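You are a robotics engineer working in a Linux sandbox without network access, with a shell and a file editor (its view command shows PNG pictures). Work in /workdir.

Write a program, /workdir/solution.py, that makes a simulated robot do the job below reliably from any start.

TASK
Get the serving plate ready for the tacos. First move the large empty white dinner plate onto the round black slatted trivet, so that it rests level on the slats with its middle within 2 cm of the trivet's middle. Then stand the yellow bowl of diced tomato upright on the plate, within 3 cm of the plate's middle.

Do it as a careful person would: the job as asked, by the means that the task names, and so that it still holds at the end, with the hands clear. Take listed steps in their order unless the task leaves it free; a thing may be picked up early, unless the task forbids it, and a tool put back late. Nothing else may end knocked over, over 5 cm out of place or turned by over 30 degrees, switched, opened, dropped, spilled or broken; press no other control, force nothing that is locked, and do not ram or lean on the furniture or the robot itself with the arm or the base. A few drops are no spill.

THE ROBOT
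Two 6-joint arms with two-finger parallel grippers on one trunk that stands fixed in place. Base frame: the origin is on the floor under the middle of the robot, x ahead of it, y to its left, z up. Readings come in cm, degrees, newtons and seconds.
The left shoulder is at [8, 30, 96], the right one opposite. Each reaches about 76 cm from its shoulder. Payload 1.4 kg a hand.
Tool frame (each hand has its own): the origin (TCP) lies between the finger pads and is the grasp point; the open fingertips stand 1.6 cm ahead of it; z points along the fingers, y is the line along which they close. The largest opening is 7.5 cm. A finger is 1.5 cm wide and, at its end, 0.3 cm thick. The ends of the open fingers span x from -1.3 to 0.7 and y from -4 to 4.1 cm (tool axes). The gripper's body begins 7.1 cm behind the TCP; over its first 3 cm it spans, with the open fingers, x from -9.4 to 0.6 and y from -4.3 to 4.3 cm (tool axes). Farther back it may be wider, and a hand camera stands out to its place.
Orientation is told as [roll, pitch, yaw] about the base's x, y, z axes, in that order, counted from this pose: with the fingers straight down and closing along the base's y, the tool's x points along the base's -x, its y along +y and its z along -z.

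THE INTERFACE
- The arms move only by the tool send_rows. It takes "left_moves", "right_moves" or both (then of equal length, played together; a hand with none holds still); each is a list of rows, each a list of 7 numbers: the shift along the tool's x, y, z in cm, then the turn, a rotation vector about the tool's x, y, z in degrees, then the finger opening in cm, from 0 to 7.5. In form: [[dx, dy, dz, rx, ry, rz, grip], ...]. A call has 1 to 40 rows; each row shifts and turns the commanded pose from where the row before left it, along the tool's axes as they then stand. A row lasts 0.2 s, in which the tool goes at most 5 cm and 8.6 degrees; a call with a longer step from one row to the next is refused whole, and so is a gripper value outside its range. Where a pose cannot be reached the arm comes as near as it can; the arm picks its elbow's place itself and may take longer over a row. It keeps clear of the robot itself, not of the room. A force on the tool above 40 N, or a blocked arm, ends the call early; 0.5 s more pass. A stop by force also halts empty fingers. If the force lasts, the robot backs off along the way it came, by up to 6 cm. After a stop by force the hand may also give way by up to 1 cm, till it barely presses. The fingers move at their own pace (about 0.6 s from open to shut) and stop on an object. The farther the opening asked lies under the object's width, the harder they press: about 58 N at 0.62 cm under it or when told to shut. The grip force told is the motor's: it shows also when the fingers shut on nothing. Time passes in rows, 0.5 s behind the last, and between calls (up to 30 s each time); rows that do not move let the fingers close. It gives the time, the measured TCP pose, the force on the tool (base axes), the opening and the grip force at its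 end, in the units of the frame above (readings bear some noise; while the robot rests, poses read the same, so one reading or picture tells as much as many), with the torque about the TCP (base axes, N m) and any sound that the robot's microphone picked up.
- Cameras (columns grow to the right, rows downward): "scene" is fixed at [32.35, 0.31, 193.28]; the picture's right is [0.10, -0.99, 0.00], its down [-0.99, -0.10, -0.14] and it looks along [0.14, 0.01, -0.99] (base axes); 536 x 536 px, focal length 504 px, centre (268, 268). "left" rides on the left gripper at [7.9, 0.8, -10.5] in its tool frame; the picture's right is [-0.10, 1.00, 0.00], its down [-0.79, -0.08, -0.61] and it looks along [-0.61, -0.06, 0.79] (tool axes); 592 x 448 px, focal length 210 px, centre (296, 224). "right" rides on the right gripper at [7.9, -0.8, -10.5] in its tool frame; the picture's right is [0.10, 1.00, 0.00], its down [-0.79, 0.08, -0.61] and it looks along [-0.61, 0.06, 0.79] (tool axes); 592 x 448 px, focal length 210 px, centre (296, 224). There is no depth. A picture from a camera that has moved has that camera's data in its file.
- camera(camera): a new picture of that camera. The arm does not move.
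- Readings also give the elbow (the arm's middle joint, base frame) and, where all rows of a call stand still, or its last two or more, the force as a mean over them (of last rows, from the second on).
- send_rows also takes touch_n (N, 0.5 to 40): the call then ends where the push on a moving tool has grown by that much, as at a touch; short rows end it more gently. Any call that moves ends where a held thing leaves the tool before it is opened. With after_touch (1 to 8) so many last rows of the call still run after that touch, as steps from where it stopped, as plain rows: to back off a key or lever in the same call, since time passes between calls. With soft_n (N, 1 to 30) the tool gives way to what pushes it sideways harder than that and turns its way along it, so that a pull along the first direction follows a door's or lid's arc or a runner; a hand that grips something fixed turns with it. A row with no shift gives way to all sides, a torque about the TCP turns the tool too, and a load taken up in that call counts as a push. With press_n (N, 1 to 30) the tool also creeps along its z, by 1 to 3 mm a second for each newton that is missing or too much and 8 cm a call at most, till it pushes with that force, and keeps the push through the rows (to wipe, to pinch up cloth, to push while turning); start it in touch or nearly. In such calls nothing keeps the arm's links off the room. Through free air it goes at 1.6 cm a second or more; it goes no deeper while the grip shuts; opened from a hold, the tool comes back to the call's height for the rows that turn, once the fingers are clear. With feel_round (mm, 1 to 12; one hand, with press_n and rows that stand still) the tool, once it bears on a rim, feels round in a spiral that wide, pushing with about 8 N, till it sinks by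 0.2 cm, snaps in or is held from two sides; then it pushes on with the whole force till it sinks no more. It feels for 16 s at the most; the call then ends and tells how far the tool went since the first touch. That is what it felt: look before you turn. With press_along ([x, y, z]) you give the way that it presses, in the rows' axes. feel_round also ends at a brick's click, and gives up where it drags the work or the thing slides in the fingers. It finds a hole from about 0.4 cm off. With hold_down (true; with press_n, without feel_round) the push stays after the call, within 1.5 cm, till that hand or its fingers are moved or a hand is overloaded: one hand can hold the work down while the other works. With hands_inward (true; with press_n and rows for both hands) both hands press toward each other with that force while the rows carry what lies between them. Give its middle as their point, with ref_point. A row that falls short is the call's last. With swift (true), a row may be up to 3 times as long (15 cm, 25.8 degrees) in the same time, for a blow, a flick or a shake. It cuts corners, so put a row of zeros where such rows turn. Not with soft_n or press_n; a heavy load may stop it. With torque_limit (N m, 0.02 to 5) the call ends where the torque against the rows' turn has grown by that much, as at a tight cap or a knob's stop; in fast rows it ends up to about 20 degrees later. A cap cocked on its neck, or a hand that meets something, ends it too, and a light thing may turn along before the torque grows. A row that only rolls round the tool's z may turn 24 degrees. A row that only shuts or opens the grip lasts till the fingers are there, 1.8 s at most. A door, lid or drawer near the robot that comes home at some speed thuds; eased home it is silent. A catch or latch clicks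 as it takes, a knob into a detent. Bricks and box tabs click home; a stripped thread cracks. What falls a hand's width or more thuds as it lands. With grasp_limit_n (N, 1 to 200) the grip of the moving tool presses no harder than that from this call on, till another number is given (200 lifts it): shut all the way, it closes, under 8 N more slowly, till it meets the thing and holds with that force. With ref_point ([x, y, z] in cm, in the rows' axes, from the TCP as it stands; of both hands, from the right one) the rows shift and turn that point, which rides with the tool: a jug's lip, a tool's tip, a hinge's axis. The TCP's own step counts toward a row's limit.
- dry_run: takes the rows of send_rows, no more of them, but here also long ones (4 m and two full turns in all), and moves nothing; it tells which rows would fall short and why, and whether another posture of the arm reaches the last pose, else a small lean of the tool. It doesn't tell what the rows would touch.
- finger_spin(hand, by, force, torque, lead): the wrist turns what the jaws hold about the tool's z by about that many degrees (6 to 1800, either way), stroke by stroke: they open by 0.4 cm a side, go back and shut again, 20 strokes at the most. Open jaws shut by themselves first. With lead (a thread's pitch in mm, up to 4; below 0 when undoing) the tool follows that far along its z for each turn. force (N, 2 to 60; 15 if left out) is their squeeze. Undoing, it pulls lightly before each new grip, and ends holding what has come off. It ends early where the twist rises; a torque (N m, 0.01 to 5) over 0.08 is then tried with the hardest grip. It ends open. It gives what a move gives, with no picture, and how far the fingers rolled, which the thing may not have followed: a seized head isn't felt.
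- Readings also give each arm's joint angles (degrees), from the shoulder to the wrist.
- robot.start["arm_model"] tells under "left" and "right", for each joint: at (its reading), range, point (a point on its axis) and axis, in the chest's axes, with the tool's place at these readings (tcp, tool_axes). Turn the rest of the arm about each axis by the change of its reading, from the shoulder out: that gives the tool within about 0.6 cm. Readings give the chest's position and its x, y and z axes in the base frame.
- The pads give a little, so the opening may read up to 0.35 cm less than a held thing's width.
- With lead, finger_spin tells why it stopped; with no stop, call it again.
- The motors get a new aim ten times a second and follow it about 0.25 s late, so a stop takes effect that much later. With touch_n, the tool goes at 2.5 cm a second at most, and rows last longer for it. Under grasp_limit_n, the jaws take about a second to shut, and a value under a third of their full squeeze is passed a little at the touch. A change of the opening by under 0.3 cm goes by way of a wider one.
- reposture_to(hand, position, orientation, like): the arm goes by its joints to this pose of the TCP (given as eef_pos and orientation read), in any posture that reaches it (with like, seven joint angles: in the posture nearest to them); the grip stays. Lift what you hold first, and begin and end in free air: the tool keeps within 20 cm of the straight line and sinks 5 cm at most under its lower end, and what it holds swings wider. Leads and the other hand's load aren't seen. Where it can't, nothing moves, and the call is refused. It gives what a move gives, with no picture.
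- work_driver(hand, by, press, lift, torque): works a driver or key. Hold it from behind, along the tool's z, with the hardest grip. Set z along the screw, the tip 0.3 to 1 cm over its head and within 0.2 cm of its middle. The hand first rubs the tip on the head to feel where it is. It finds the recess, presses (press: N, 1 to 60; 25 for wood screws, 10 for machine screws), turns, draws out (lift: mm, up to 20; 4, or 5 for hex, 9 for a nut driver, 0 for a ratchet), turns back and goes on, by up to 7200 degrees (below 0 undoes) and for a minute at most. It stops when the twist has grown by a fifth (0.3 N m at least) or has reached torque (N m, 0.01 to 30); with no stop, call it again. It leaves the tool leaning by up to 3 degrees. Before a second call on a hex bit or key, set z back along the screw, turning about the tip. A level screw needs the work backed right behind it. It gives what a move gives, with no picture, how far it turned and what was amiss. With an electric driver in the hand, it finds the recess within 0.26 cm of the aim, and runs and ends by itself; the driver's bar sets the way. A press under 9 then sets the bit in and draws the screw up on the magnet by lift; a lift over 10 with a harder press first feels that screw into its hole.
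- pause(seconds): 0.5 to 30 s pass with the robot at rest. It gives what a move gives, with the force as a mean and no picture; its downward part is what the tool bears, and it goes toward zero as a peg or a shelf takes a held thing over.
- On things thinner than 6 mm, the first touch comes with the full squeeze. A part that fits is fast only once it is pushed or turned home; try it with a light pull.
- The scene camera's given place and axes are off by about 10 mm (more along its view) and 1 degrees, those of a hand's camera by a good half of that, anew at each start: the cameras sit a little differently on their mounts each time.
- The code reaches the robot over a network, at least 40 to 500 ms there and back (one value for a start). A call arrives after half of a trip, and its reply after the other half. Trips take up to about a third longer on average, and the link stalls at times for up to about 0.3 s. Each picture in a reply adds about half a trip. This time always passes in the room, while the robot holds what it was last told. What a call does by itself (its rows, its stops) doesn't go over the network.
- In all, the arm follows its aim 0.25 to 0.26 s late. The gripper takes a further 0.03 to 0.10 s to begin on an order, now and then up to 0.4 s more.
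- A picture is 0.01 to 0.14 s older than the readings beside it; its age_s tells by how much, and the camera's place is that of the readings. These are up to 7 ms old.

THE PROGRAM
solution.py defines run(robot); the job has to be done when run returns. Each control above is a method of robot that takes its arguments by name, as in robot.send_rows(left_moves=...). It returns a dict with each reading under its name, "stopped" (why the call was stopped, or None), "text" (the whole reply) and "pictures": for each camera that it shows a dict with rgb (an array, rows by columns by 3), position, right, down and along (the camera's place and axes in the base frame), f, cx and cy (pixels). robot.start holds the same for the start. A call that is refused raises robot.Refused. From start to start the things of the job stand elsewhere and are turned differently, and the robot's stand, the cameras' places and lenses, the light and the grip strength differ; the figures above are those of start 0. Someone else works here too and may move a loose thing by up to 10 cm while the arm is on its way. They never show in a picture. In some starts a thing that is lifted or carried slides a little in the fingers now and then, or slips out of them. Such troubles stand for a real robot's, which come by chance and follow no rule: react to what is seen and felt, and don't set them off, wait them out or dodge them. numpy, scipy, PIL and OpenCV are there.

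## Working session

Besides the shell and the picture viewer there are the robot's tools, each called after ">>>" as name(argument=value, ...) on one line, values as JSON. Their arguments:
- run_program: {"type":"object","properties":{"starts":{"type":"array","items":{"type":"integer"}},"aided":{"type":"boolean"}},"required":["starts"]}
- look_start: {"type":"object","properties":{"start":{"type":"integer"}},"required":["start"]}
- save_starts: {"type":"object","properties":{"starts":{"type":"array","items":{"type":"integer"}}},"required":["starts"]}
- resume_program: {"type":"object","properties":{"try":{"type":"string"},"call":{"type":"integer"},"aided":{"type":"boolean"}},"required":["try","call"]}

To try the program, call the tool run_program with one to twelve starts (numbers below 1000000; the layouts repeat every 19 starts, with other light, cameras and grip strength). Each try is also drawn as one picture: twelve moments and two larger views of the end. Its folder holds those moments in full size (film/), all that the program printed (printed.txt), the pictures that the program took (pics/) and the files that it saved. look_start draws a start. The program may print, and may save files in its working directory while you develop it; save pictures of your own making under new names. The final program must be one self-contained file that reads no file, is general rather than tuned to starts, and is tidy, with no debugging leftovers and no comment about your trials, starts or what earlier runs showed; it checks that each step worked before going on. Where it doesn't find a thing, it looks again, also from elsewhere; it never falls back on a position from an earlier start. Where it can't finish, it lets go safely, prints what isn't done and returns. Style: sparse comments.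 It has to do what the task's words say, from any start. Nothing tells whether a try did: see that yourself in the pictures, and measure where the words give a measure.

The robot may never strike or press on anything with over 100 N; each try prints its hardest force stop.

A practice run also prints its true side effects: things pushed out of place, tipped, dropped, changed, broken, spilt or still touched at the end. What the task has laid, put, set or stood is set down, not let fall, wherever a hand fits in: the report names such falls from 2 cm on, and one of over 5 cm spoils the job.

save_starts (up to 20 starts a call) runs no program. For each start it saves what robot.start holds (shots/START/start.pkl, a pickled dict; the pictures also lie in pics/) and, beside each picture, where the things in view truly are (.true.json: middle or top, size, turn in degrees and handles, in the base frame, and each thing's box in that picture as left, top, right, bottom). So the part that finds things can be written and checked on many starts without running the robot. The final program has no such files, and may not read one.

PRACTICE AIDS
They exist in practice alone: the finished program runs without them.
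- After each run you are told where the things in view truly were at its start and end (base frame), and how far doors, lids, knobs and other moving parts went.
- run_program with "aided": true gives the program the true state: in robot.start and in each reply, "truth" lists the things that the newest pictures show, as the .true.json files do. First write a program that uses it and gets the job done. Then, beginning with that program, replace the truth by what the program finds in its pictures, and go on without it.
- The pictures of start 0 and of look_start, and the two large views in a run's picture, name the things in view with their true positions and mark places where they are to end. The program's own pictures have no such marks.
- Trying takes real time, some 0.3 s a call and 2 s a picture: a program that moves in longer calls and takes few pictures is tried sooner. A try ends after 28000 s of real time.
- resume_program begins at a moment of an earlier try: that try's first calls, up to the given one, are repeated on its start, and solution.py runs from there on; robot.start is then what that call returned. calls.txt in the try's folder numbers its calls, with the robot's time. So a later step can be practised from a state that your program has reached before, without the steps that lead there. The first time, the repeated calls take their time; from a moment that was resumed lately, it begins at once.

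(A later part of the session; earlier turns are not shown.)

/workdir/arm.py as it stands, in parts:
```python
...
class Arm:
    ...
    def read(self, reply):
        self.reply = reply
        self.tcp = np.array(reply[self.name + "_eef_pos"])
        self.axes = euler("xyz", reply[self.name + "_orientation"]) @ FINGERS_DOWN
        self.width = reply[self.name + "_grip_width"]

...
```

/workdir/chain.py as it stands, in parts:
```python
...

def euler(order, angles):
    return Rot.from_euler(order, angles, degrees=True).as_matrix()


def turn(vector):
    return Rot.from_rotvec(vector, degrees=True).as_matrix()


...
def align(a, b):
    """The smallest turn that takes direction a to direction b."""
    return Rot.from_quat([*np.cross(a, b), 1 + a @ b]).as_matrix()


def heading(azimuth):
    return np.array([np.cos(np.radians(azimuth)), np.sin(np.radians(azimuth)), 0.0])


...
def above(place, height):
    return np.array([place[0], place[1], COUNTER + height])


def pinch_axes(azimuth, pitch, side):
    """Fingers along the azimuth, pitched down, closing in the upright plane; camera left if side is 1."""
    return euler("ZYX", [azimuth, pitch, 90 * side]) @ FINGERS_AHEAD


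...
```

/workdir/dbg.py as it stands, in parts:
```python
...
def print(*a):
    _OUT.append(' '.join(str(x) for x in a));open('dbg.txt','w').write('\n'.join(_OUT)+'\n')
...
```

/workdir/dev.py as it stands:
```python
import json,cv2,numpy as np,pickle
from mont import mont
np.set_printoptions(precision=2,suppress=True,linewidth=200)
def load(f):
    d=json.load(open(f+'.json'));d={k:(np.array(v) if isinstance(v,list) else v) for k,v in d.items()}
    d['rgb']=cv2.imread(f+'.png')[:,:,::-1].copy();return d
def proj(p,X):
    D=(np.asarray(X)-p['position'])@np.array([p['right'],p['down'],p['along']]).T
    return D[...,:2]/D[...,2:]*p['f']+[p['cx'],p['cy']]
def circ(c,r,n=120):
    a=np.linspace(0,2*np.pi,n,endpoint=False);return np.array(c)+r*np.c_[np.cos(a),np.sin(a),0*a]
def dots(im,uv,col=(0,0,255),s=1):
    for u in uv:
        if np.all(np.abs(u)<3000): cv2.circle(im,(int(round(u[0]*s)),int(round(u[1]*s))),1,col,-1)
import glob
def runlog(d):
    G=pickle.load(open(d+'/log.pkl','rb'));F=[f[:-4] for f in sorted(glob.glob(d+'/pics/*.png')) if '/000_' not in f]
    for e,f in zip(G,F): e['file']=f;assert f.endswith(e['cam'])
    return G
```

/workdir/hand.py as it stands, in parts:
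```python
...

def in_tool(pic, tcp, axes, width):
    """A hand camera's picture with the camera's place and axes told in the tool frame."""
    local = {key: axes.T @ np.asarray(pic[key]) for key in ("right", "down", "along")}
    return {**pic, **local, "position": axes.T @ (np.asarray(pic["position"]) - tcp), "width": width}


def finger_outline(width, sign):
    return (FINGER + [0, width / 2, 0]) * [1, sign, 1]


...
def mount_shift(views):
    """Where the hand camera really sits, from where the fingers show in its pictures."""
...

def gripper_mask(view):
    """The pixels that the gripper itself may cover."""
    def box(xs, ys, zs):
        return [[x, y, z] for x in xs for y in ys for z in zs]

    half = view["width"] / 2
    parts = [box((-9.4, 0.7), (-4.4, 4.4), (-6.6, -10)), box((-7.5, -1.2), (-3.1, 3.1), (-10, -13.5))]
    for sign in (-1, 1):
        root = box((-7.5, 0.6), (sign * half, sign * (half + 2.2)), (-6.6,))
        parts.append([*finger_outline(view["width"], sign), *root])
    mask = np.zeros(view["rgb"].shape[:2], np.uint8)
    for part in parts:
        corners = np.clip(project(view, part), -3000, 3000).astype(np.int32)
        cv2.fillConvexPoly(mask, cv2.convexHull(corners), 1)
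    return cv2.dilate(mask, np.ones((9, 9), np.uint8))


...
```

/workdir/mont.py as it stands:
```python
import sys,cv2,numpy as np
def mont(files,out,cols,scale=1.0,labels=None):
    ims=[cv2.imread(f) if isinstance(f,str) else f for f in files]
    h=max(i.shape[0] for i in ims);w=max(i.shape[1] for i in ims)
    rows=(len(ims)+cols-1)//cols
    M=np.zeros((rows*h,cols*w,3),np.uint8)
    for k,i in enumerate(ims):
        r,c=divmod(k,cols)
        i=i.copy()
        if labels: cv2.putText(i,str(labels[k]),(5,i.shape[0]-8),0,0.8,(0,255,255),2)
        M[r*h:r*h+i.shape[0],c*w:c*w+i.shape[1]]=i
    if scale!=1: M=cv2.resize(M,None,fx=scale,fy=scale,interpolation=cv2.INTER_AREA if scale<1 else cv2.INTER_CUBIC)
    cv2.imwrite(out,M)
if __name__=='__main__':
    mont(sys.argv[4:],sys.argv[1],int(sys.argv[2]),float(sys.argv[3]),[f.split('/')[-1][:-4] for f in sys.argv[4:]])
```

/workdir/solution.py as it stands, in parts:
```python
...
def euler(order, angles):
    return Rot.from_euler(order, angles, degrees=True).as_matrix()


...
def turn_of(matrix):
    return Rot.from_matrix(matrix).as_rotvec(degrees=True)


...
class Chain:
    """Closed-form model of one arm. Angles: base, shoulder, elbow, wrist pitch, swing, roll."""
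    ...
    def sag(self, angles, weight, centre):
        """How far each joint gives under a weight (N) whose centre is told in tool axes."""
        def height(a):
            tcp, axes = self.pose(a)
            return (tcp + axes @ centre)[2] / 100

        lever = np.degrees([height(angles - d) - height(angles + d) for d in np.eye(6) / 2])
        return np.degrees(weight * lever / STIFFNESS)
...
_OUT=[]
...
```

```bash
cd /workdir && python3 -c "
import json,numpy as np
for s in range(19):
    T=json.load(open(f'shots/{s}/pics/000_scene.true.json'))['things']
    print(s,' | '.join('%s %.0f,%.0f'%(x['name'][:9],*x['centre'][:2]) for x in T))
print(json.dumps(json.load(open('shots/0/pics/000_scene.true.json'))))
"; python3 mont.py a.png 3 0.9 shots/0/pics/000_scene.png shots/15/pics/000_scene.png shots/17/pics/000_scene.png shots/4/pics/000_scene.png shots/9/pics/000_scene.png shots/6/pics/000_scene.png; cat runs/011_start15/dbg.txt; nproc; free -g
```

```text
0 dinner pl 52,-26 | trivet 49,6 | tomato bo 64,26 | packet dr 60,-34 | utensil d 60,51 | linen dra 60,8
1 dinner pl 52,-29 | trivet 50,8 | tomato bo 51,30 | packet dr 60,-29 | linen dra 60,13 | utensil d 60,56
2 dinner pl 52,-35 | trivet 48,-2 | tomato bo 46,19 | packet dr 60,-39 | utensil d 60,46 | linen dra 60,3
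3 dinner pl 51,-32 | trivet 55,4 | tomato bo 53,31 | packet dr 60,-34 | utensil d 60,51 | linen dra 60,8
4 dinner pl 47,-34 | trivet 43,-2 | tomato bo 51,26 | utensil d 55,46 | black air 64,-59 | packet dr 55,-39
5 dinner pl 55,-28 | trivet 55,4 | tomato bo 55,26 | utensil d 65,51 | linen dra 65,8 | packet dr 65,-34 | small bow 77,54
6 dinner pl 47,-41 | trivet 50,-11 | tomato bo 55,29 | utensil d 55,41 | packet dr 55,-44 | small bow 67,44 | linen dra 55,-2
7 dinner pl 47,-29 | trivet 53,-0 | tomato bo 43,32 | utensil d 55,51 | linen dra 55,8 | packet dr 55,-34
8 dinner pl 55,-23 | trivet 54,4 | tomato bo 66,30 | packet dr 60,-29 | linen dra 60,13 | utensil d 60,56
9 dinner pl 46,-17 | trivet 45,8 | tomato bo 56,28 | packet dr 55,-29 | linen dra 55,13 | utensil d 55,56
10 dinner pl 48,-21 | trivet 51,9 | tomato bo 57,29 | packet dr 55,-34 | utensil d 55,51 | linen dra 55,8 | small bow 67,54
11 dinner pl 54,-32 | trivet 48,-5 | tomato bo 63,34 | packet dr 60,-39 | utensil d 60,46 | linen dra 60,3
12 dinner pl 49,-40 | trivet 43,6 | tomato bo 55,30 | utensil d 55,46 | packet dr 55,-39 | linen dra 55,3 | small bow 67,50
13 dinner pl 50,-39 | trivet 45,-3 | tomato bo 56,15 | packet dr 55,-39 | utensil d 55,46 | linen dra 55,3 | small bow 67,50
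14 dinner pl 48,-29 | trivet 49,4 | tomato bo 53,34 | black air 64,-49 | cooking s 76,-22 | packet dr 55,-29 | linen dra 55,13 | utensil d 55,56
15 dinner pl 54,-16 | trivet 60,22 | tomato bo 56,41 | packet dr 60,-29 | linen dra 60,13 | utensil d 60,56
16 dinner pl 49,-20 | trivet 41,7 | tomato bo 45,30 | packet dr 55,-34 | utensil d 55,51 | linen dra 55,8 | small bow 67,54
17 dinner pl 51,-16 | trivet 54,17 | tomato bo 52,38 | packet dr 60,-29 | linen dra 60,13 | utensil d 60,56
18 dinner pl 53,-31 | trivet 51,-2 | tomato bo 53,26 | packet dr 60,-34 | utensil d 60,51 | linen dra 60,8
{"time_s": 0.0, "things": [{"name": "dinner plate", "centre": [52.1, -25.7, 91.2], "size": [27.0, 26.6, 2.5], "yaw": 10.0, "tilt": 0, "foot_top_z": [90.0, 92.5], "box": [340, 183, 472, 312]}, {"name": "trivet", "centre": [49.3, 6.3, 90.8], "size": [15.3, 15.3, 1.5], "yaw": -169.0, "tilt": 0, "foot_top_z": [90.0, 91.5], "box": [213, 208, 287, 281]}, {"name": "tomato bowl", "centre": [64.2, 26.3, 92.6], "size": [11.6, 11.3, 5.1], "yaw": 43.0, "tilt": 0, "foot_top_z": [90.0, 95.1], "box": [132, 131, 189, 186]}, {"name": "packet drawer", "centre": [59.6, -33.9, 74.2], "handles": [[40.8, -33.9, 76.5]], "moves": "slides", "axis": [-1.0, 0.0, 0.0], "now": 0.0, "shut_open": [0.0, 34.0]}, {"name": "utensil drawer", "centre": [59.6, 50.6, 74.2], "handles": [[40.8, 50.6, 76.5]], "moves": "slides", "axis": [-1.0, 0.0, 0.0], "now": 0.0, "shut_open": [0.0, 34.0]}, {"name": "linen drawer", "centre": [59.6, 8.4, 74.2], "handles": [[40.8, 8.4, 76.5]], "moves": "slides", "axis": [-1.0, 0.0, 0.0], "now": 0.0, "shut_open": [0.0, 34.0]}]}
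v1 share 0.74 skew [2.52 2.33 0.  ] err [-0.32  1.08  1.11] mount [ 0.16  0.27 -0.05] ([53.6, -16.2, 91.2], 0, 5.0)
v2 share 0.72 skew [2.47 2.15 0.  ] err [-0.52  0.87  1.08] mount [ 0.15  0.27 -0.  ] ([53.6, -16.2, 91.2], 0, 5.0)
v3 share 0.67 skew [2.45 2.1  0.  ] err [-0.63  0.62  1.11] mount [ 0.2   0.22 -0.07] ([53.6, -16.2, 91.2], 0, 5.0)
in 13.8 [ 42.37 -14.89  94.04] dq [ 0.13 -0.66  0.24  1.08 -0.11  0.22] p 20.1 Fz 1.7 t4 0.07 sw -46 w 3.53 0.1
v4 share 0.59 skew [2.48 1.97 0.  ] err [-0.53  0.31  1.21] mount [ 0.2   0.22 -0.07] ([53.6, -16.2, 91.2], 0, 5.0)
shut 16.7 [ 42.59 -14.89  94.25] dq [ 0.16 -0.37 -0.2  -0.72 -0.31 -0.09] p 15.9 Fz 2.2 t4 -0.41 sw -47 w 0.34 59.2
([54.1, -16.3, 91.7], 4, 5.0)
up 19.8 [ 42.55 -14.98  96.1 ] dq [-0.09  2.64  1.58  7.68  1.94  1.73] p 6.9 Fz -11.5 t4 1.96 sw -49 w 0.31 59.1
([54.4, -16.2, 94.1], 2, 6.0) [-0.05 -0.07  0.61]
{'stopped': None, 'text': 'every row is in reach', 'every row is in reach': '', 'pictures': {}} [ 42.85 -14.95 100.57]
right hand would fall short: row 1 (row 1: the arm is stretched; short by 62.2 cm and 0.0 degrees; no clear posture reaches the last pose from here)
go 28.0 [44.15 -7.75 97.36] dq [-0.14  1.67  2.02  7.57  1.24  1.98] p 6.2 Fz -0.9 t4 0.76 sw -47 w 0.26 58.9
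([56.6, -8.6, 95.3], 2, 7.0) [ 0.05  0.24 -0.15] [0.39 0.35 4.43] [ 50.5  -68.54 122.77 -44.7  -47.09 -85.6 ]
go 31.8 [45.97 -0.24 97.4 ] dq [-0.05  1.79  2.49  8.21  1.2   1.85] p 6.6 Fz -2.8 t4 1.05 sw -42 w 0.24 58.9
([58.7, 0.6, 95.1], 2, 16.0) [ 0.13  0.24 -0.19] [0.46 0.36 5.44] [ 53.52 -61.09 109.79 -39.45 -42.07 -86.62]
go 35.9 [48.08  7.47 97.54] dq [-0.16  2.05  2.82  8.16  1.14  2.59] p 6.5 Fz -4.3 t4 1.39 sw -38 w 0.24 58.6
([60.6, 9.7, 95.0], 1, 22.0) [ 0.04  0.32 -0.33] [0.34 0.38 6.46] [ 55.85 -51.96  93.   -31.94 -37.68 -87.4 ]
go 39.7 [50.28 15.32 97.85] dq [-0.17  1.97  3.03  9.4   1.1   2.16] p 7.0 Fz -4.0 t4 1.59 sw -32 w 0.24 59.1
([62.5, 18.8, 95.0], 2, 29.0) [ 0.01  0.32 -0.64] [0.22 0.26 7.53] [ 57.34 -41.04  72.15 -22.15 -32.54 -88.26]
2
               total        used        free      shared  buff/cache   available
Mem:               3           0           3           0           0           3
Swap:              0           0           0
```

View /workdir/a.png

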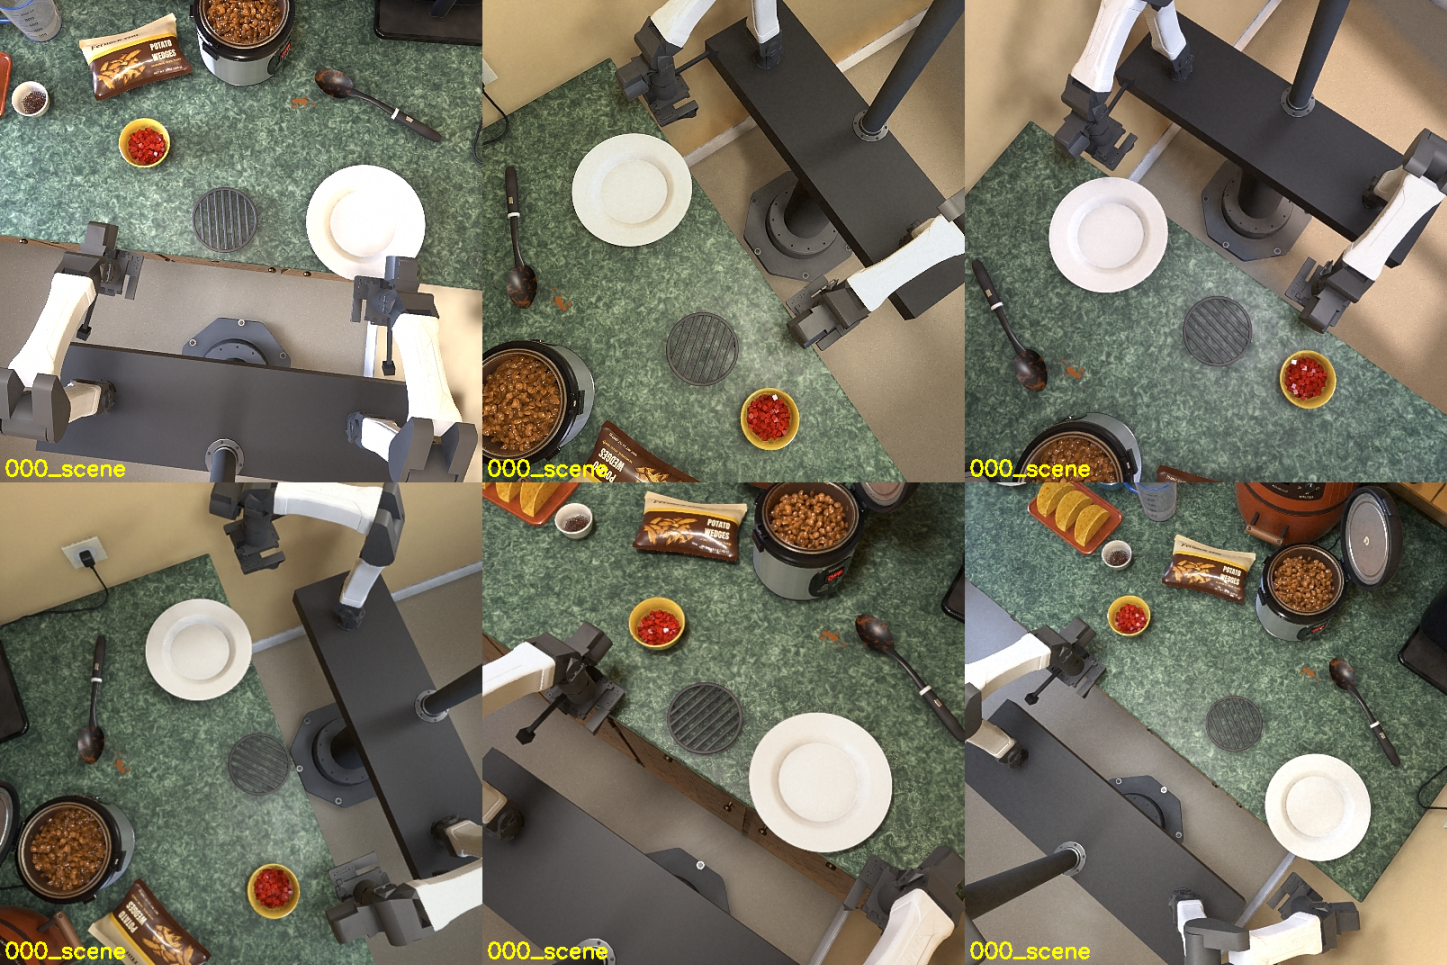

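```bash
cd /workdir && mkdir -p old src && cp vis.py chain.py hand.py arm.py dbg.py old/ && mv e?.py t?.py kin.py mot.py m?.png m1?.png old/ 2>/dev/null
cat > src/1head.py <<'EOF'
"""Puts the dinner plate on the trivet, then stands the bowl of tomato on the plate.

Lengths are in cm, angles in degrees and weights in N.
"""
from collections import namedtuple

import cv2
import numpy as np
from scipy import optimize
from scipy.spatial.transform import Rotation as Rot

COUNTER = 90.0
UP = np.array([0.0, 0.0, 1.0])


class Setback(Exception):
    """A step did not go as planned."""


# ---------------------------------------------------------------- the things

def whiteness(rgb):
    return rgb.min(-1) / 160


def greyness(rgb):
    return (rgb[..., 0] + rgb[..., 2] - 2 * rgb[..., 1]) / (rgb.sum(-1) + 30)


def yellowness(rgb):
    return (np.minimum(rgb[..., 0], 1.15 * rgb[..., 1]) - rgb[..., 2]) / (rgb.max(-1) + 40)


def redness(rgb):
    return (rgb[..., 0] - 2 * rgb[..., 1:].max(-1)) / (rgb[..., 0] + 20)


# feature falls by about contrast across the rim; wall is the slope of a steep wall under the rim.
Thing = namedtuple("Thing", "name radius height feature contrast wall")
PLATE = Thing("plate", 13.4, 2.4, whiteness, 0.4, None)
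TRIVET = Thing("trivet", 7.65, 1.5, greyness, 0.06, None)
BOWL = Thing("bowl", 5.72, 5.05, yellowness, 0.2, 0.27)
PLATE_FLOOR = 0.8

Rim = namedtuple("Rim", "centre normal share", defaults=(UP, 0.0))


# ---------------------------------------------------------------- geometry

FINGERS_DOWN = np.diag([-1.0, 1.0, -1.0])
FINGERS_AHEAD = np.array([[0.0, 0.0, 1.0], [0.0, 1.0, 0.0], [-1.0, 0.0, 0.0]])
STIFFNESS = np.array([80, 80, 80, 10, 10, 10])


EOF
python3 - <<'EOF'
c=open('/workdir/chain.py').read()
c=c[c.index('def euler'):]
c=c.replace('''def pinch_axes''','''def apart(a, b):
    return float(np.hypot(a[0] - b[0], a[1] - b[1]))


def off_path(place, begin, end):
    way = (end - begin)[:2]
    share = np.clip((place - begin)[:2] @ way / (way @ way + 1e-9), 0, 1)
    return apart(place, begin[:2] + share * way)


def tilt_of(normal):
    return float(np.degrees(np.arccos(min(normal[2], 1.0))))


def pinch_axes''')
open('/workdir/src/2chain.py','w').write(c+'\n\n')
EOF
cat > src/3vis.py <<'EOF'
# ---------------------------------------------------------------- rims in pictures

def project(pic, points):
    axes = np.array([pic["right"], pic["down"], pic["along"]])
    local = (np.asarray(points) - pic["position"]) @ axes.T
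    depth = np.maximum(local[..., 2:], 0.05)
    return local[..., :2] / depth * pic["f"] + [pic["cx"], pic["cy"]]


def sample(image, uv):
    uv = np.asarray(uv, np.float32) - 0.5
    return cv2.remap(image, uv[..., 0], uv[..., 1], cv2.INTER_LINEAR, borderMode=cv2.BORDER_REPLICATE)


def spokes_of(normal):
    return np.array([heading(a) for a in range(0, 360, 4)]) @ align(UP, normal).T


def hide(pic, *bodies):
    """The picture with the outlines of these convex bodies marked as hidden."""
    mask = np.zeros(pic["rgb"].shape[:2], np.uint8)
    for body in bodies:
        corners = np.clip(project(pic, body), -3000, 3000).astype(np.int32)
        cv2.fillConvexPoly(mask, cv2.convexHull(corners), 1)
    return {**pic, "hidden": cv2.dilate(mask, np.ones((9, 9), np.uint8)) | pic.get("hidden", 0)}


def body_of(thing, rim):
    ring = thing.radius * spokes_of(rim.normal)
    return rim.centre + np.vstack([ring, 0.6 * ring - thing.height * rim.normal])


def fit_rim(pic, thing, guess, doubt, pivot=None):
    """Fit the thing's rim, a circle of known radius, to the edges in a picture.

    doubt: how far the guess may be off sideways, in height, and in tilt about the pivot.
    The result's share tells how much of the circle was seen on an edge.
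    """
    image = thing.feature(np.asarray(pic["rgb"], np.float32))
    free = 1 - pic.get("hidden", np.zeros(image.shape)).astype(np.float32)
    free[:3], free[-3:], free[:, :3], free[:, -3:] = 0, 0, 0, 0
    pivot = guess.centre if pivot is None else pivot
    scale = np.array(doubt)[[0, 0, 1, 2, 2]]
    spokes = spokes_of(guess.normal)
    ring = guess.centre - pivot + thing.radius * spokes

    def tilts(trials):
        return turn(trials[:, [3, 4, 4]] * [scale[3], scale[4], 0])

    def outline(trials):
        points = ring @ tilts(trials).transpose(0, 2, 1) + pivot + (trials[:, :3] * scale[:3])[:, None]
        uv = project(pic, points)
        outward = (np.roll(uv, -1, 1) - np.roll(uv, 1, 1))[..., ::-1] * [1, -1]
        outward *= np.sign(np.sum(outward * (uv - np.roll(uv, len(ring) // 2, 1)), -1, keepdims=True))
        outward /= np.linalg.norm(outward, axis=-1, keepdims=True) + 1e-9
        shown = sample(free, uv) > 0.99
        if thing.wall is not None:
            shown &= np.sum((pic["position"] - points) * (spokes - thing.wall * guess.normal), -1) < 0
        return uv, outward, shown

    rng = np.random.default_rng(0)
    pixels = pic["f"] / np.linalg.norm(guess.centre - pic["position"])
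    trials, jitter = rng.normal(size=(3000, 5)), np.eye(5)
    for reach in np.geomspace(np.clip(0.5 * doubt[0] * pixels, 4, 0.3 * thing.radius * pixels), 2, 7):
        smooth = cv2.GaussianBlur(image, (0, 0), reach / 2)
        uv, outward, shown = outline(trials)
        fall = (sample(smooth, uv - reach * outward) - sample(smooth, uv + reach * outward)) / thing.contrast
        score = np.mean(shown * fall / (1 + np.abs(fall)), 1) - 0.003 * np.sum(trials ** 2, 1)
        elite = trials[np.argsort(-score)[:25]]
        jitter = 0.4 * np.cov(elite.T) + 0.1 * jitter
        trials = np.vstack([elite, np.repeat(elite, 40, 0) + rng.multivariate_normal(np.zeros(5), jitter, 1000)])

    best, smooth = elite[0], cv2.GaussianBlur(image, (0, 0), 0.7)
    for reach in (6, 4, 3):
        uv, outward, shown = (part[0] for part in outline(best[None]))
        steps = np.arange(-reach, reach + 0.01, 0.25)
        line = uv[:, None] + steps[:, None] * outward[:, None]
        fall = sample(smooth, line - outward[:, None]) - sample(smooth, line + outward[:, None])
        edge = line[np.arange(len(uv)), fall.argmax(1)]
        found = shown & (fall.max(1) > 0.25 * thing.contrast)

        def misses(trial):
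            return np.sum((outline(trial[None])[0][0] - edge) * outward, 1)[found]

        best = optimize.least_squares(lambda t: np.r_[np.tanh(misses(t) / 1.5), t], best, diff_step=1e-4).x
    tilt = tilts(best[None])[0]
    share = np.sum(np.abs(misses(best)) < 0.9 + 0.06 * pixels) / len(ring)
    return Rim(pivot + tilt @ (guess.centre - pivot) + best[:3] * scale[:3], tilt @ guess.normal, share)


# ---------------------------------------------------------------- the scene camera

CELL = 0.2
GRID = np.dstack(np.mgrid[20:95:CELL, -70:70:CELL])


def top_view(pic, image, height):
    """An image of this camera as it would look from straight above, on a plane over the counter."""
    plane = np.dstack([GRID, np.full(GRID.shape[:2], COUNTER + height)])
    return sample(np.asarray(image, np.float32), project(pic, plane))


def kernel_grid(radius):
    n = int(radius / CELL) + 5
    x, y = np.mgrid[-n:n + 1, -n:n + 1] * CELL
    return x, y, np.hypot(x, y) + 1e-6


def band_mean(values, inner, outer):
    r = kernel_grid(outer)[2]
    band = ((r >= inner) & (r <= outer)).astype(np.float32)
    return cv2.filter2D(values.astype(np.float32), -1, band / band.sum())


def ring_score(rgb, thing, shown):
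    """Per cell, the share of a rim around it across which the thing's feature falls outward."""
    gx, gy = np.gradient(cv2.GaussianBlur(thing.feature(rgb), (0, 0), 1.2))
    weight = shown / (np.hypot(gx, gy) + thing.contrast / 10)
    scores = []
    for radius in thing.radius * np.array([0.975, 1, 1.025, 1.05]):
        x, y, r = kernel_grid(radius)
        ring = np.exp(-8 * (r - radius) ** 2)
        ring /= -ring.sum() * r
        scores.append(cv2.filter2D(gx * weight, -1, ring * x) + cv2.filter2D(gy * weight, -1, ring * y))
    return np.max(scores, axis=0)


EOF
cat > u1.py <<'EOF'
from dev import *
exec(''.join(open(f'src/{n}.py').read() for n in('1head','2chain','3vis')))
rows=[]
for s in range(59):
    p=load(f'shots/{s}/pics/000_scene');T={x['name']:np.array(x['centre'][:2]) for x in json.load(open(f'shots/{s}/pics/000_scene.true.json'))['things']}
    o=''
    for n,t in [('dinner plate',PLATE),('trivet',TRIVET),('tomato bowl',BOWL)]:
        rgb=top_view(p,p['rgb'],t.height);sc=ring_score(rgb,t,1)
        i=np.unravel_index(sc.argmax(),sc.shape);c=GRID[i];d=np.linalg.norm(GRID-c,axis=-1)
        r=fit_rim(p,t,Rim(above(c,t.height)),(1,2,1))
        b=cv2.GaussianBlur(rgb,(0,0),2)
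        ins=b[d<.6*t.radius];out=b[(d>t.radius+.6)&(d<t.radius+2)]
        o+=' | %.2f %.2f sh %.2f dz %4.1f'%(sc[i],sc[d>3].max(),r.share,r.centre[2]-90-t.height)
        if t is PLATE:o+=' w %.2f %.2f g %5.2f'%(np.median(whiteness(ins)),np.median(whiteness(out)),np.median(greyness(ins)))
        if t is TRIVET:o+=' g %5.2f %5.2f %5.2f %5.2f w %.2f'%(*np.percentile(greyness(ins),[5,95]),*np.percentile(greyness(out),[5,80]),np.median(whiteness(ins)))
        if t is BOWL:o+=' r %.2f'%np.median(redness(ins))
    print(s,o)
EOF
time python3 u1.py
```

```text
0  | 0.67 0.20 sh 0.83 dz  0.0 w 1.59 0.62 g -0.00 | 0.66 0.38 sh 1.00 dz -1.5 g -0.02  0.00 -0.08 -0.05 w 0.63 | 0.74 0.33 sh 0.66 dz  1.5 r 0.42
1  | 0.60 0.23 sh 0.80 dz  1.1 w 1.38 0.46 g  0.00 | 0.67 0.30 sh 1.00 dz -0.7 g -0.04 -0.01 -0.09 -0.06 w 0.47 | 0.63 0.33 sh 0.58 dz  2.0 r 0.39
2  | 0.69 0.18 sh 0.90 dz  2.0 w 1.20 0.47 g  0.01 | 0.46 0.28 sh 0.82 dz  0.4 g -0.02  0.00 -0.06 -0.02 w 0.57 | 0.68 0.22 sh 0.60 dz  4.0 r 0.46
3  | 0.59 0.20 sh 0.77 dz  3.1 w 1.35 0.51 g -0.01 | 0.70 0.32 sh 1.00 dz  1.2 g -0.07 -0.03 -0.11 -0.09 w 0.45 | 0.70 0.38 sh 0.67 dz  4.2 r 0.41
4  | 0.74 0.18 sh 1.00 dz -1.0 w 1.29 0.49 g -0.01 | 0.59 0.28 sh 0.99 dz -2.4 g -0.04 -0.02 -0.09 -0.05 w 0.50 | 0.79 0.26 sh 0.93 dz  3.4 r 0.43
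5  | 0.76 0.19 sh 1.00 dz  0.7 w 1.40 0.58 g  0.00 | 0.59 0.31 sh 1.00 dz -1.5 g -0.02 -0.00 -0.06 -0.04 w 0.67 | 0.73 0.28 sh 0.76 dz  3.7 r 0.44
6  | 0.77 0.19 sh 1.00 dz  1.1 w 1.45 0.57 g -0.01 | 0.64 0.37 sh 1.00 dz -0.1 g -0.05 -0.02 -0.10 -0.06 w 0.56 | 0.75 0.34 sh 0.63 dz  3.3 r 0.40
7  | 0.75 0.20 sh 1.00 dz -0.6 w 1.59 0.66 g -0.00 | 0.66 0.27 sh 1.00 dz -2.2 g -0.05 -0.02 -0.10 -0.07 w 0.62 | 0.74 0.28 sh 0.86 dz  3.8 r 0.46
8  | 0.75 0.20 sh 0.97 dz  0.0 w 1.27 0.48 g -0.01 | 0.63 0.35 sh 1.00 dz -1.7 g -0.04 -0.02 -0.09 -0.07 w 0.49 | 0.77 0.34 sh 0.69 dz  2.6 r 0.40
9  | 0.79 0.21 sh 1.00 dz  2.2 w 1.40 0.52 g -0.00 | 0.66 0.34 sh 1.00 dz -0.1 g -0.05 -0.01 -0.10 -0.06 w 0.42 | 0.71 0.29 sh 0.68 dz  4.4 r 0.43
10  | 0.77 0.16 sh 1.00 dz -0.7 w 1.36 0.47 g -0.00 | 0.70 0.31 sh 1.00 dz -2.7 g -0.06 -0.02 -0.11 -0.09 w 0.40 | 0.74 0.31 sh 0.64 dz  3.8 r 0.43
11  | 0.69 0.22 sh 0.86 dz  0.5 w 1.34 0.48 g -0.00 | 0.68 0.32 sh 1.00 dz -0.9 g -0.06 -0.03 -0.11 -0.07 w 0.45 | 0.75 0.30 sh 0.62 dz  3.0 r 0.36
12  | 0.80 0.19 sh 1.00 dz  0.0 w 1.46 0.52 g -0.00 | 0.67 0.32 sh 1.00 dz -0.9 g -0.03 -0.00 -0.08 -0.06 w 0.55 | 0.70 0.29 sh 0.54 dz  1.9 r 0.44
13  | 0.73 0.21 sh 1.00 dz  1.2 w 1.38 0.55 g  0.00 | 0.62 0.28 sh 0.98 dz -0.5 g -0.02  0.00 -0.06 -0.04 w 0.61 | 0.76 0.33 sh 0.69 dz  1.3 r 0.40
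14  | 0.55 0.19 sh 0.68 dz  1.0 w 1.53 0.55 g -0.01 | 0.67 0.32 sh 1.00 dz -0.9 g -0.05 -0.02 -0.11 -0.07 w 0.55 | 0.65 0.30 sh 0.64 dz  3.0 r 0.40
15  | 0.77 0.18 sh 1.00 dz  0.3 w 1.34 0.49 g -0.02 | 0.64 0.27 sh 1.00 dz -2.3 g -0.05 -0.03 -0.10 -0.07 w 0.54 | 0.77 0.30 sh 0.92 dz  3.3 r 0.46
16  | 0.77 0.17 sh 1.00 dz  0.6 w 1.37 0.51 g  0.00 | 0.52 0.32 sh 0.80 dz -0.8 g -0.03 -0.00 -0.07 -0.00 w 0.48 | 0.74 0.27 sh 0.64 dz  2.6 r 0.39
17  | 0.78 0.17 sh 1.00 dz -2.0 w 1.45 0.58 g  0.01 | 0.59 0.31 sh 1.00 dz -3.2 g -0.01  0.01 -0.06 -0.03 w 0.62 | 0.80 0.33 sh 0.98 dz  1.7 r 0.44
18  | 0.72 0.18 sh 0.92 dz  2.6 w 1.43 0.51 g -0.01 | 0.68 0.39 sh 1.00 dz -0.0 g -0.06 -0.03 -0.10 -0.08 w 0.47 | 0.77 0.31 sh 0.88 dz  4.6 r 0.44
19  | 0.68 0.17 sh 0.93 dz -1.0 w 1.32 0.44 g  0.01 | 0.66 0.30 sh 1.00 dz -1.8 g -0.03 -0.00 -0.08 -0.05 w 0.51 | 0.78 0.34 sh 0.88 dz  3.5 r 0.44
20  | 0.60 0.20 sh 0.80 dz -0.2 w 1.41 0.50 g  0.00 | 0.67 0.33 sh 1.00 dz -2.5 g -0.03 -0.00 -0.08 -0.05 w 0.53 | 0.61 0.29 sh 0.54 dz  1.3 r 0.44
21  | 0.64 0.21 sh 0.87 dz  3.0 w 1.17 0.47 g -0.01 | 0.68 0.34 sh 1.00 dz  1.2 g -0.04 -0.01 -0.11 -0.07 w 0.35 | 0.68 0.30 sh 0.51 dz  2.1 r 0.42
22  | 0.62 0.23 sh 0.81 dz  1.2 w 1.52 0.60 g -0.01 | 0.57 0.27 sh 0.98 dz -0.9 g -0.03 -0.01 -0.08 -0.05 w 0.83 | 0.76 0.34 sh 0.63 dz  2.8 r 0.39
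23  | 0.76 0.20 sh 1.00 dz  1.1 w 1.46 0.63 g -0.02 | 0.58 0.32 sh 0.98 dz -0.5 g -0.03 -0.01 -0.07 -0.04 w 0.61 | 0.69 0.32 sh 0.54 dz  3.3 r 0.40
24  | 0.76 0.19 sh 0.99 dz  0.8 w 1.59 0.62 g -0.00 | 0.60 0.24 sh 0.99 dz -0.0 g -0.03 -0.01 -0.08 -0.05 w 0.69 | 0.74 0.29 sh 0.92 dz  4.8 r 0.41
25  | 0.78 0.20 sh 1.00 dz  0.3 w 1.19 0.47 g  0.01 | 0.60 0.33 sh 1.00 dz -1.9 g -0.02  0.01 -0.07 -0.04 w 0.51 | 0.74 0.32 sh 0.71 dz  3.7 r 0.39
26  | 0.77 0.20 sh 1.00 dz  3.4 w 1.47 0.61 g -0.00 | 0.63 0.31 sh 1.00 dz  0.4 g -0.04 -0.02 -0.09 -0.06 w 0.55 | 0.74 0.31 sh 0.87 dz  4.1 r 0.41
27  | 0.73 0.19 sh 0.94 dz  1.2 w 1.53 0.52 g -0.00 | 0.70 0.32 sh 1.00 dz -0.3 g -0.06 -0.02 -0.11 -0.09 w 0.42 | 0.75 0.29 sh 0.63 dz  2.5 r 0.40
28  | 0.79 0.18 sh 1.00 dz  4.3 w 1.44 0.59 g -0.01 | 0.66 0.31 sh 1.00 dz  1.7 g -0.05 -0.02 -0.10 -0.07 w 0.43 | 0.72 0.31 sh 0.52 dz  3.4 r 0.41
29  | 0.76 0.22 sh 1.00 dz  2.0 w 1.38 0.54 g -0.01 | 0.70 0.40 sh 1.00 dz -0.5 g -0.05 -0.02 -0.11 -0.09 w 0.42 | 0.76 0.35 sh 0.70 dz  2.1 r 0.41
30  | 0.68 0.16 sh 0.88 dz  2.7 w 1.23 0.46 g -0.01 | 0.59 0.31 sh 0.89 dz  0.9 g -0.05 -0.02 -0.10 -0.06 w 0.43 | 0.77 0.35 sh 0.93 dz  5.1 r 0.41
31  | 0.78 0.19 sh 1.00 dz -1.5 w 1.39 0.52 g  0.00 | 0.50 0.29 sh 0.90 dz -2.9 g -0.03 -0.00 -0.07 -0.03 w 0.62 | 0.78 0.26 sh 0.92 dz  2.4 r 0.45
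32  | 0.69 0.19 sh 0.90 dz  1.1 w 1.35 0.48 g -0.00 | 0.65 0.25 sh 1.00 dz  0.0 g -0.04 -0.01 -0.09 -0.06 w 0.51 | 0.78 0.26 sh 0.87 dz  5.0 r 0.42
33  | 0.65 0.20 sh 0.84 dz -0.2 w 1.30 0.45 g  0.00 | 0.67 0.30 sh 1.00 dz -1.9 g -0.04 -0.01 -0.09 -0.07 w 0.45 | 0.75 0.33 sh 0.89 dz  3.1 r 0.46
34  | 0.76 0.20 sh 1.00 dz  2.7 w 1.33 0.61 g  0.01 | 0.68 0.35 sh 0.96 dz  1.7 g -0.04  0.00 -0.09 -0.06 w 0.34 | 0.62 0.32 sh 0.49 dz  2.5 r 0.42
35  | 0.78 0.20 sh 1.00 dz  1.6 w 1.54 0.58 g  0.00 | 0.52 0.38 sh 0.80 dz -0.5 g -0.03 -0.01 -0.08 -0.00 w 0.60 | 0.77 0.32 sh 0.76 dz  4.4 r 0.36
36  | 0.77 0.15 sh 1.00 dz  2.1 w 1.38 0.54 g  0.01 | 0.60 0.29 sh 1.00 dz  0.4 g -0.03 -0.00 -0.07 -0.04 w 0.58 | 0.79 0.27 sh 0.91 dz  4.9 r 0.46
37  | 0.68 0.22 sh 0.90 dz  0.6 w 1.21 0.43 g -0.01 | 0.65 0.33 sh 1.00 dz -1.6 g -0.05 -0.02 -0.10 -0.07 w 0.44 | 0.73 0.34 sh 0.68 dz  3.2 r 0.43
38  | 0.65 0.19 sh 0.88 dz  1.3 w 1.50 0.58 g -0.01 | 0.62 0.34 sh 0.99 dz -0.0 g -0.03 -0.00 -0.08 -0.05 w 0.50 | 0.71 0.33 sh 0.59 dz  2.9 r 0.38
39  | 0.64 0.20 sh 0.79 dz  1.8 w 1.51 0.53 g -0.01 | 0.64 0.26 sh 1.00 dz -0.5 g -0.04 -0.01 -0.09 -0.05 w 0.57 | 0.76 0.28 sh 0.91 dz  3.7 r 0.42
40  | 0.67 0.23 sh 0.88 dz  0.2 w 1.37 0.55 g -0.01 | 0.67 0.35 sh 1.00 dz -1.8 g -0.05 -0.02 -0.11 -0.08 w 0.43 | 0.73 0.38 sh 0.63 dz  3.2 r 0.37
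41  | 0.64 0.20 sh 0.83 dz  0.6 w 1.29 0.46 g -0.00 | 0.62 0.33 sh 1.00 dz -0.3 g -0.04 -0.01 -0.08 -0.05 w 0.53 | 0.77 0.38 sh 0.91 dz  5.2 r 0.46
42  | 0.76 0.21 sh 1.00 dz -1.5 w 1.40 0.58 g -0.01 | 0.62 0.31 sh 0.93 dz -3.7 g -0.04 -0.02 -0.09 -0.06 w 0.56 | 0.73 0.30 sh 0.63 dz  2.0 r 0.39
43  | 0.78 0.18 sh 1.00 dz  2.3 w 1.40 0.53 g  0.01 | 0.63 0.30 sh 0.99 dz  0.9 g -0.02  0.01 -0.07 -0.04 w 0.47 | 0.77 0.27 sh 0.88 dz  4.3 r 0.41
44  | 0.77 0.18 sh 1.00 dz  0.3 w 1.27 0.47 g -0.01 | 0.64 0.35 sh 1.00 dz -2.2 g -0.06 -0.03 -0.10 -0.07 w 0.50 | 0.74 0.32 sh 0.74 dz  3.6 r 0.45
45  | 0.73 0.19 sh 1.00 dz -1.0 w 1.43 0.61 g -0.00 | 0.59 0.31 sh 0.99 dz -2.4 g -0.04 -0.02 -0.08 -0.06 w 0.60 | 0.73 0.31 sh 0.68 dz  2.1 r 0.38
46  | 0.76 0.20 sh 1.00 dz  1.6 w 1.50 0.58 g  0.01 | 0.60 0.31 sh 1.00 dz -0.2 g -0.02 -0.00 -0.06 -0.04 w 0.69 | 0.71 0.27 sh 0.58 dz  3.2 r 0.43
47  | 0.77 0.21 sh 1.00 dz -0.6 w 1.50 0.64 g -0.01 | 0.63 0.31 sh 1.00 dz -2.5 g -0.05 -0.02 -0.09 -0.06 w 0.59 | 0.75 0.32 sh 0.70 dz  2.1 r 0.40
48  | 0.79 0.19 sh 1.00 dz  0.6 w 1.35 0.48 g -0.00 | 0.69 0.37 sh 1.00 dz -0.8 g -0.05 -0.01 -0.10 -0.08 w 0.35 | 0.73 0.31 sh 0.53 dz  1.5 r 0.43
49  | 0.71 0.19 sh 0.92 dz  1.4 w 1.44 0.56 g -0.00 | 0.51 0.31 sh 0.83 dz  0.1 g -0.04 -0.01 -0.08 -0.02 w 0.54 | 0.78 0.36 sh 0.80 dz  3.7 r 0.40
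50  | 0.76 0.19 sh 1.00 dz  3.2 w 1.25 0.46 g -0.01 | 0.67 0.29 sh 0.97 dz  1.1 g -0.06 -0.02 -0.10 -0.08 w 0.48 | 0.70 0.31 sh 0.64 dz  6.0 r 0.47
51  | 0.71 0.19 sh 1.00 dz  1.5 w 1.32 0.51 g -0.01 | 0.58 0.31 sh 0.90 dz -0.4 g -0.04 -0.02 -0.08 -0.06 w 0.62 | 0.73 0.36 sh 0.67 dz  3.3 r 0.43
52  | 0.63 0.18 sh 0.82 dz  3.3 w 1.31 0.43 g -0.01 | 0.68 0.28 sh 1.00 dz  1.6 g -0.06 -0.02 -0.11 -0.08 w 0.44 | 0.60 0.27 sh 0.88 dz  7.8 r 0.48
53  | 0.78 0.20 sh 1.00 dz  1.4 w 1.49 0.55 g -0.02 | 0.68 0.27 sh 1.00 dz -1.0 g -0.07 -0.03 -0.12 -0.09 w 0.48 | 0.78 0.32 sh 0.91 dz  4.6 r 0.42
54  | 0.77 0.18 sh 1.00 dz  0.5 w 1.38 0.57 g  0.01 | 0.53 0.29 sh 0.79 dz -0.4 g -0.02  0.00 -0.07  0.01 w 0.59 | 0.71 0.33 sh 0.63 dz  2.8 r 0.36
55  | 0.81 0.22 sh 1.00 dz  1.7 w 1.53 0.55 g  0.00 | 0.69 0.28 sh 1.00 dz  0.2 g -0.05 -0.01 -0.10 -0.08 w 0.45 | 0.79 0.33 sh 0.83 dz  4.9 r 0.41
56  | 0.66 0.18 sh 0.83 dz  2.0 w 1.30 0.46 g  0.01 | 0.66 0.27 sh 1.00 dz -0.1 g -0.04 -0.01 -0.09 -0.06 w 0.44 | 0.74 0.28 sh 0.89 dz  5.2 r 0.46
57  | 0.71 0.18 sh 0.92 dz  0.9 w 1.25 0.39 g -0.00 | 0.67 0.26 sh 0.99 dz -1.1 g -0.06 -0.02 -0.10 -0.07 w 0.46 | 0.78 0.33 sh 0.90 dz  3.9 r 0.47
58  | 0.63 0.23 sh 0.80 dz  0.2 w 1.40 0.46 g -0.01 | 0.68 0.28 sh 1.00 dz -2.6 g -0.06 -0.03 -0.11 -0.08 w 0.48 | 0.76 0.38 sh 0.83 dz  2.7 r 0.44
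real	0m41.090s
user	0m40.457s
sys	0m1.197s
```

```bash
cd /workdir && sed -i 's/"trivet", 7.65, 1.5, greyness, 0.06/"trivet", 7.55, 1.5, greyness, 0.05/' src/1head.py
cat >> src/3vis.py <<'EOF'
def looks_like(rgb, thing, shown):
    """Per cell, whether the colours around it are those of the thing."""
    def mean(values, inner, outer):
        return band_mean(values * shown, inner, outer) / (band_mean(shown, inner, outer) + 1e-3)

    if thing is BOWL:
        return mean(redness(rgb) > 0.1, 0, 4) > 0.2
    grey, white = mean(greyness(rgb), 0, thing.radius - 0.5), mean(whiteness(rgb), 0, thing.radius - 0.5)
    if thing is PLATE:
        return white > 0.75
    return (np.abs(grey + 0.02) < 0.06) & (white > 0.2) & (white < 1)


def at_height(pic, point, height):
    """The point on the same line of sight that lies this far over the counter."""
    ray = point - pic["position"]
    return point + ray * (COUNTER + height - point[2]) / ray[2]


def search(pic, thing, near=None, within=13):
    """The middle of the thing's rim as if it stood on the counter, or None."""
    rgb = top_view(pic, pic["rgb"], thing.height)
    shown = 1 - top_view(pic, pic["hidden"], thing.height)
    visible = band_mean(shown, thing.radius - 0.3, thing.radius + 0.3)
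    score = ring_score(rgb, thing, shown) * looks_like(rgb, thing, shown) / (0.7 * visible + 0.3)
    if near is not None:
        score *= np.linalg.norm(GRID - near[:2], axis=-1) < within
    cell = np.unravel_index(np.argmax(score), score.shape)
    note('search',thing.name,GRID[cell],'score %.2f vis %.2f'%(score[cell],visible[cell]))  #dbg
    if score[cell] < 0.3:
        return None
    rim = fit_rim(pic, thing, Rim(above(GRID[cell], thing.height)), (0.7, 1.5, 1))
    note('   share %.2f'%rim.share)  #dbg
    if rim.share < (0.5 if thing.wall is None else 0.3) * visible[cell]:
        return None
    return at_height(pic, rim.centre, thing.height)


EOF
python3 - <<'EOF'
h=open('/workdir/hand.py').read()
a=h[:h.index('def sample')]+h[h.index('def in_tool'):h.index('def gripper_mask')]
open('/workdir/src/4hand.py','w').write('# ---------------------------------------------------------------- the arms\n\n'+a+'''def gripper_parts(width):
    def box(xs, ys, zs):
        return [[x, y, z] for x in xs for y in ys for z in zs]

    parts = [box((-9.4, 0.7), (-4.4, 4.4), (-6.6, -10)), box((-7.5, -1.2), (-3.1, 3.1), (-10, -13.5))]
    for sign in (-1, 1):
        root = box((-7.5, 0.6), (sign * width / 2, sign * (width / 2 + 2.2)), (-6.6,))
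        parts.append([*finger_outline(width, sign), *root])
    return [np.array(part) for part in parts]


class Arm:
    """One arm. Its axes are the read ones times skew, the wrist's error as the hand camera shows it."""

    def __init__(self, robot, name):
        self.robot, self.name = robot, name
        self.side = 1 if name == "left" else -1
        self.chain = Chain(robot.start["arm_model"][name], np.array(robot.start["chest position"]))
        self.skew, self.mount = np.eye(3), np.zeros(3)
        self.read(robot.start)
        self.command, self.grip = (self.tcp, self.read_axes), min(self.width, 7.5)
        self.views = [in_tool(robot.start["pictures"][name], self.tcp, self.read_axes, self.width)]

    def read(self, reply):
        self.reply = reply  #dbg
        self.tcp = np.array(reply[self.name + "_eef_pos"])
        self.read_axes = euler("xyz", reply[self.name + "_orientation"]) @ FINGERS_DOWN
        self.width = reply[self.name + "_grip_width"]

    @property
    def axes(self):
        return self.read_axes @ self.skew

    def follow(self, path, step=3.0, swing=7.0, dwell=0):
        """Go through (tcp, axes[, grip]) poses on straight lines."""
        rows = []
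        for tcp, axes, *grip in path:
            goal = tcp, axes @ self.skew.T
            shift, spin = tcp - self.command[0], turn_of(self.command[1].T @ goal[1])
            count = int(max(np.linalg.norm(shift) / step, np.linalg.norm(spin) / swing)) + 1
            grips = np.linspace(self.grip, grip[0] if grip else self.grip, count + 1)[1:]
            for i in range(count):
                local = (self.command[1] @ turn(spin * i / count)).T @ shift / count
                rows.append([float(v) for v in (*local, *spin / count, grips[i])])
            self.command, self.grip = goal, float(grips[-1])
        rows += [[0.0] * 6 + [self.grip]] * dwell
        for first in range(0, len(rows), 40):
            reply = self.robot.send_rows(**{self.name + "_moves": rows[first:first + 40]})
            self.read(reply)
            if reply["stopped"]:
                note('STOP',reply['text'])  #dbg
                self.command = self.tcp, self.read_axes
                raise Setback(reply["stopped"])

    def settle(self, tcp, tolerance):
        """Make up for what the soft joints fall short by."""
        for _ in range(2):
            miss = tcp - self.tcp
            if np.linalg.norm(miss) > tolerance:
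                note('  settle',miss)  #dbg
                self.follow([(self.command[0] + np.clip(0.8 * miss, -1, 1), self.command[1] @ self.skew)], step=0.6)

    def sweep(self, tcp, axes, grip):
        """Go to a pose by the joints, which keeps large turns within their ranges."""
        begin, end = self.chain.angles(self.tcp, self.axes), self.chain.angles(tcp, axes)
        count = int(np.abs(end - begin).max() / 5) + 1
        floor = min(self.tcp[2], tcp[2])
        path = [self.chain.pose(angles) for angles in np.linspace(begin, end, count + 1)[1:]]
        self.follow([(np.array([*p[:2], max(p[2], floor)]), a, grip) for p, a in path], step=4.5, swing=8.4)

    def bearing(self, tcp, axes, weight, centre):
        """The pose to ask for so that the hand sags to this one under a load."""
        angles = self.chain.angles(tcp, axes)
        return self.chain.pose(angles - self.chain.sag(angles, weight, centre))

    def parts(self):
        return [self.tcp + part @ self.axes.T for part in gripper_parts(self.width)]

    def look(self):
        """A hand camera picture, with the known errors taken out of its pose and the gripper hidden."""
        pic = self.robot.camera(camera=self.name)["pictures"][self.name]
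        view = in_tool(pic, self.tcp, self.read_axes, self.width)
        if len(self.views) < 4 and self.width > 2:
            self.views.append(view)
            shift, score = mount_shift(self.views)
            self.mount = shift if score > 0.25 else self.mount
        pose = {key: self.axes @ view[key] for key in ("right", "down", "along")}
        pose["position"] = self.tcp + self.axes @ (view["position"] + self.mount)
        LOG[-1].update(pose=pose,tcp=self.tcp,axes=self.axes,width=self.width);savelog()  #dbg
        return hide({**pic, **pose}, *self.parts())

    def level_by(self, rim):
        """Learn the wrist's error from a rim that is known to lie level; returns that rim set right."""
        righting = align(rim.normal, UP)
        self.skew = self.read_axes.T @ righting @ self.axes
        return Rim(self.tcp + righting @ (rim.centre - self.tcp), UP, rim.share)


''')
EOF
cat > src/dbg.py <<'EOF'
import pickle,traceback
np.set_printoptions(precision=2,suppress=True,linewidth=200)
LOG=[];TR={};_OUT=[];CLK=[0]
def note(*a):
    _OUT.append('%5.1f p%d '%(CLK[0],len(LOG))+' '.join(str(x) for x in a));open('dbg.txt','w').write('\n'.join(_OUT)+'\n')
def savelog(): pickle.dump(LOG,open('log.pkl','wb'))
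class Spy:
    def __init__(s,r):
        s._r=r;s.start=r.start;s.Refused=r.Refused;s._note(r.start);s.last=r.start
    def _note(s,r):
        for x in r.get('truth',[]): TR[x['name']]=x
    def __getattr__(s,n):
        def f(**k):
            r=getattr(s._r,n)(**k);s._note(r)
            if 'clock' in r: s.last=r;CLK[0]=r['clock']
            for key in r:
                if 'sound' in key or 'heard' in key: note('SOUND',key,r[key])
            if n=='camera':
                LOG.append(dict(cam=k['camera'],truth=dict(TR),read={a:b for a,b in s.last.items() if a not in('pictures','truth')}));savelog()
            return r
        return f
NAMES={'plate':'dinner plate','trivet':'trivet','bowl':'tomato bowl'}
def tr(t):
    x=TR.get(NAMES[t.name]);return (t.name[0].upper(),x['centre'],x['tilt']) if x else ''
def err(t,c):
    x=TR.get(NAMES[t.name]);return (c-np.array(x['centre'])-t.height/2*UP) if x and c is not None else ''
def st(a,tag='',*more):
    note(tag,a.tcp,'lag',a.command[0]-a.tcp,'p %.1f'%np.degrees(np.arcsin(-a.axes[2,2])),'F',a.reply[a.name+'_ft_force'],'w',a.width,*more)
EOF
cat > build.sh <<'EOF'
#!/bin/bash
cd /workdir
if [ "$1" = final ]; then cat src/[1-9]*.py | grep -v '#dbg' > solution.py; else cat src/[1-9]*.py src/dbg.py $1 > solution.py; fi
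python3 -c "import solution"
EOF
chmod +x build.sh; cat runs/011_start15/calls.txt | head -8; python3 -c "
import pickle;d=pickle.load(open('shots/0/start.pkl','rb'));print(d.keys());print(d['arm_model']['left'])"
```

```text
1 1.6 s send_rows
2 5.5 s send_rows
3 5.7 s camera
4 7.5 s send_rows
5 7.7 s camera
6 9.2 s send_rows
7 9.4 s camera
8 11.1 s send_rows
dict_keys(['stopped', 'text', 'clock', 'left_eef_pos', 'left_orientation', 'left_ft_force', 'left_wrist_torque', 'left_grip_width', 'left_finger_force', 'left_joint angles', 'left_elbow', 'right_eef_pos', 'right_orientation', 'right_ft_force', 'right_wrist_torque', 'right_grip_width', 'right_finger_force', 'right_joint angles', 'right_elbow', 'chest position', 'chest axes', 'pictures', 'arm_model'])
{'at': [0.3, 7.79, 0.0, 118.23, 54.58, 90.38, -0.17], 'range': [[-148.0, 173.0], [-88.0, 118.0], [0.0, 0.0], [2.0, 175.0], [-88.0, 88.0], [2.0, 178.0], [-118.0, 118.0]], 'point': [[6.0, 30.0, -4.09], [8.0, 29.99, 0.0], [8.0, 29.99, 0.0], [11.58, 29.97, 26.16], [34.92, 29.84, 16.6], [38.79, 29.83, 9.16], [34.81, 29.87, 5.67]], 'axis': [[0.0, 0.0, -1.0], [0.0053, 1.0, 0.0], [0.0, 0.0, 0.0], [0.0053, 1.0, 0.0], [0.0053, 1.0, 0.0], [0.9999, -0.0053, -0.0105], [0.0105, -0.0067, 0.9999]], 'slides': [False, False, False, False, False, False, False], 'tcp': [30.27, 30.0, -7.38], 'tool_axes': [[-0.9999, 0.0082, 0.0106], [0.0083, 0.9999, 0.0067], [-0.0105, 0.0067, -0.9999]]}
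```

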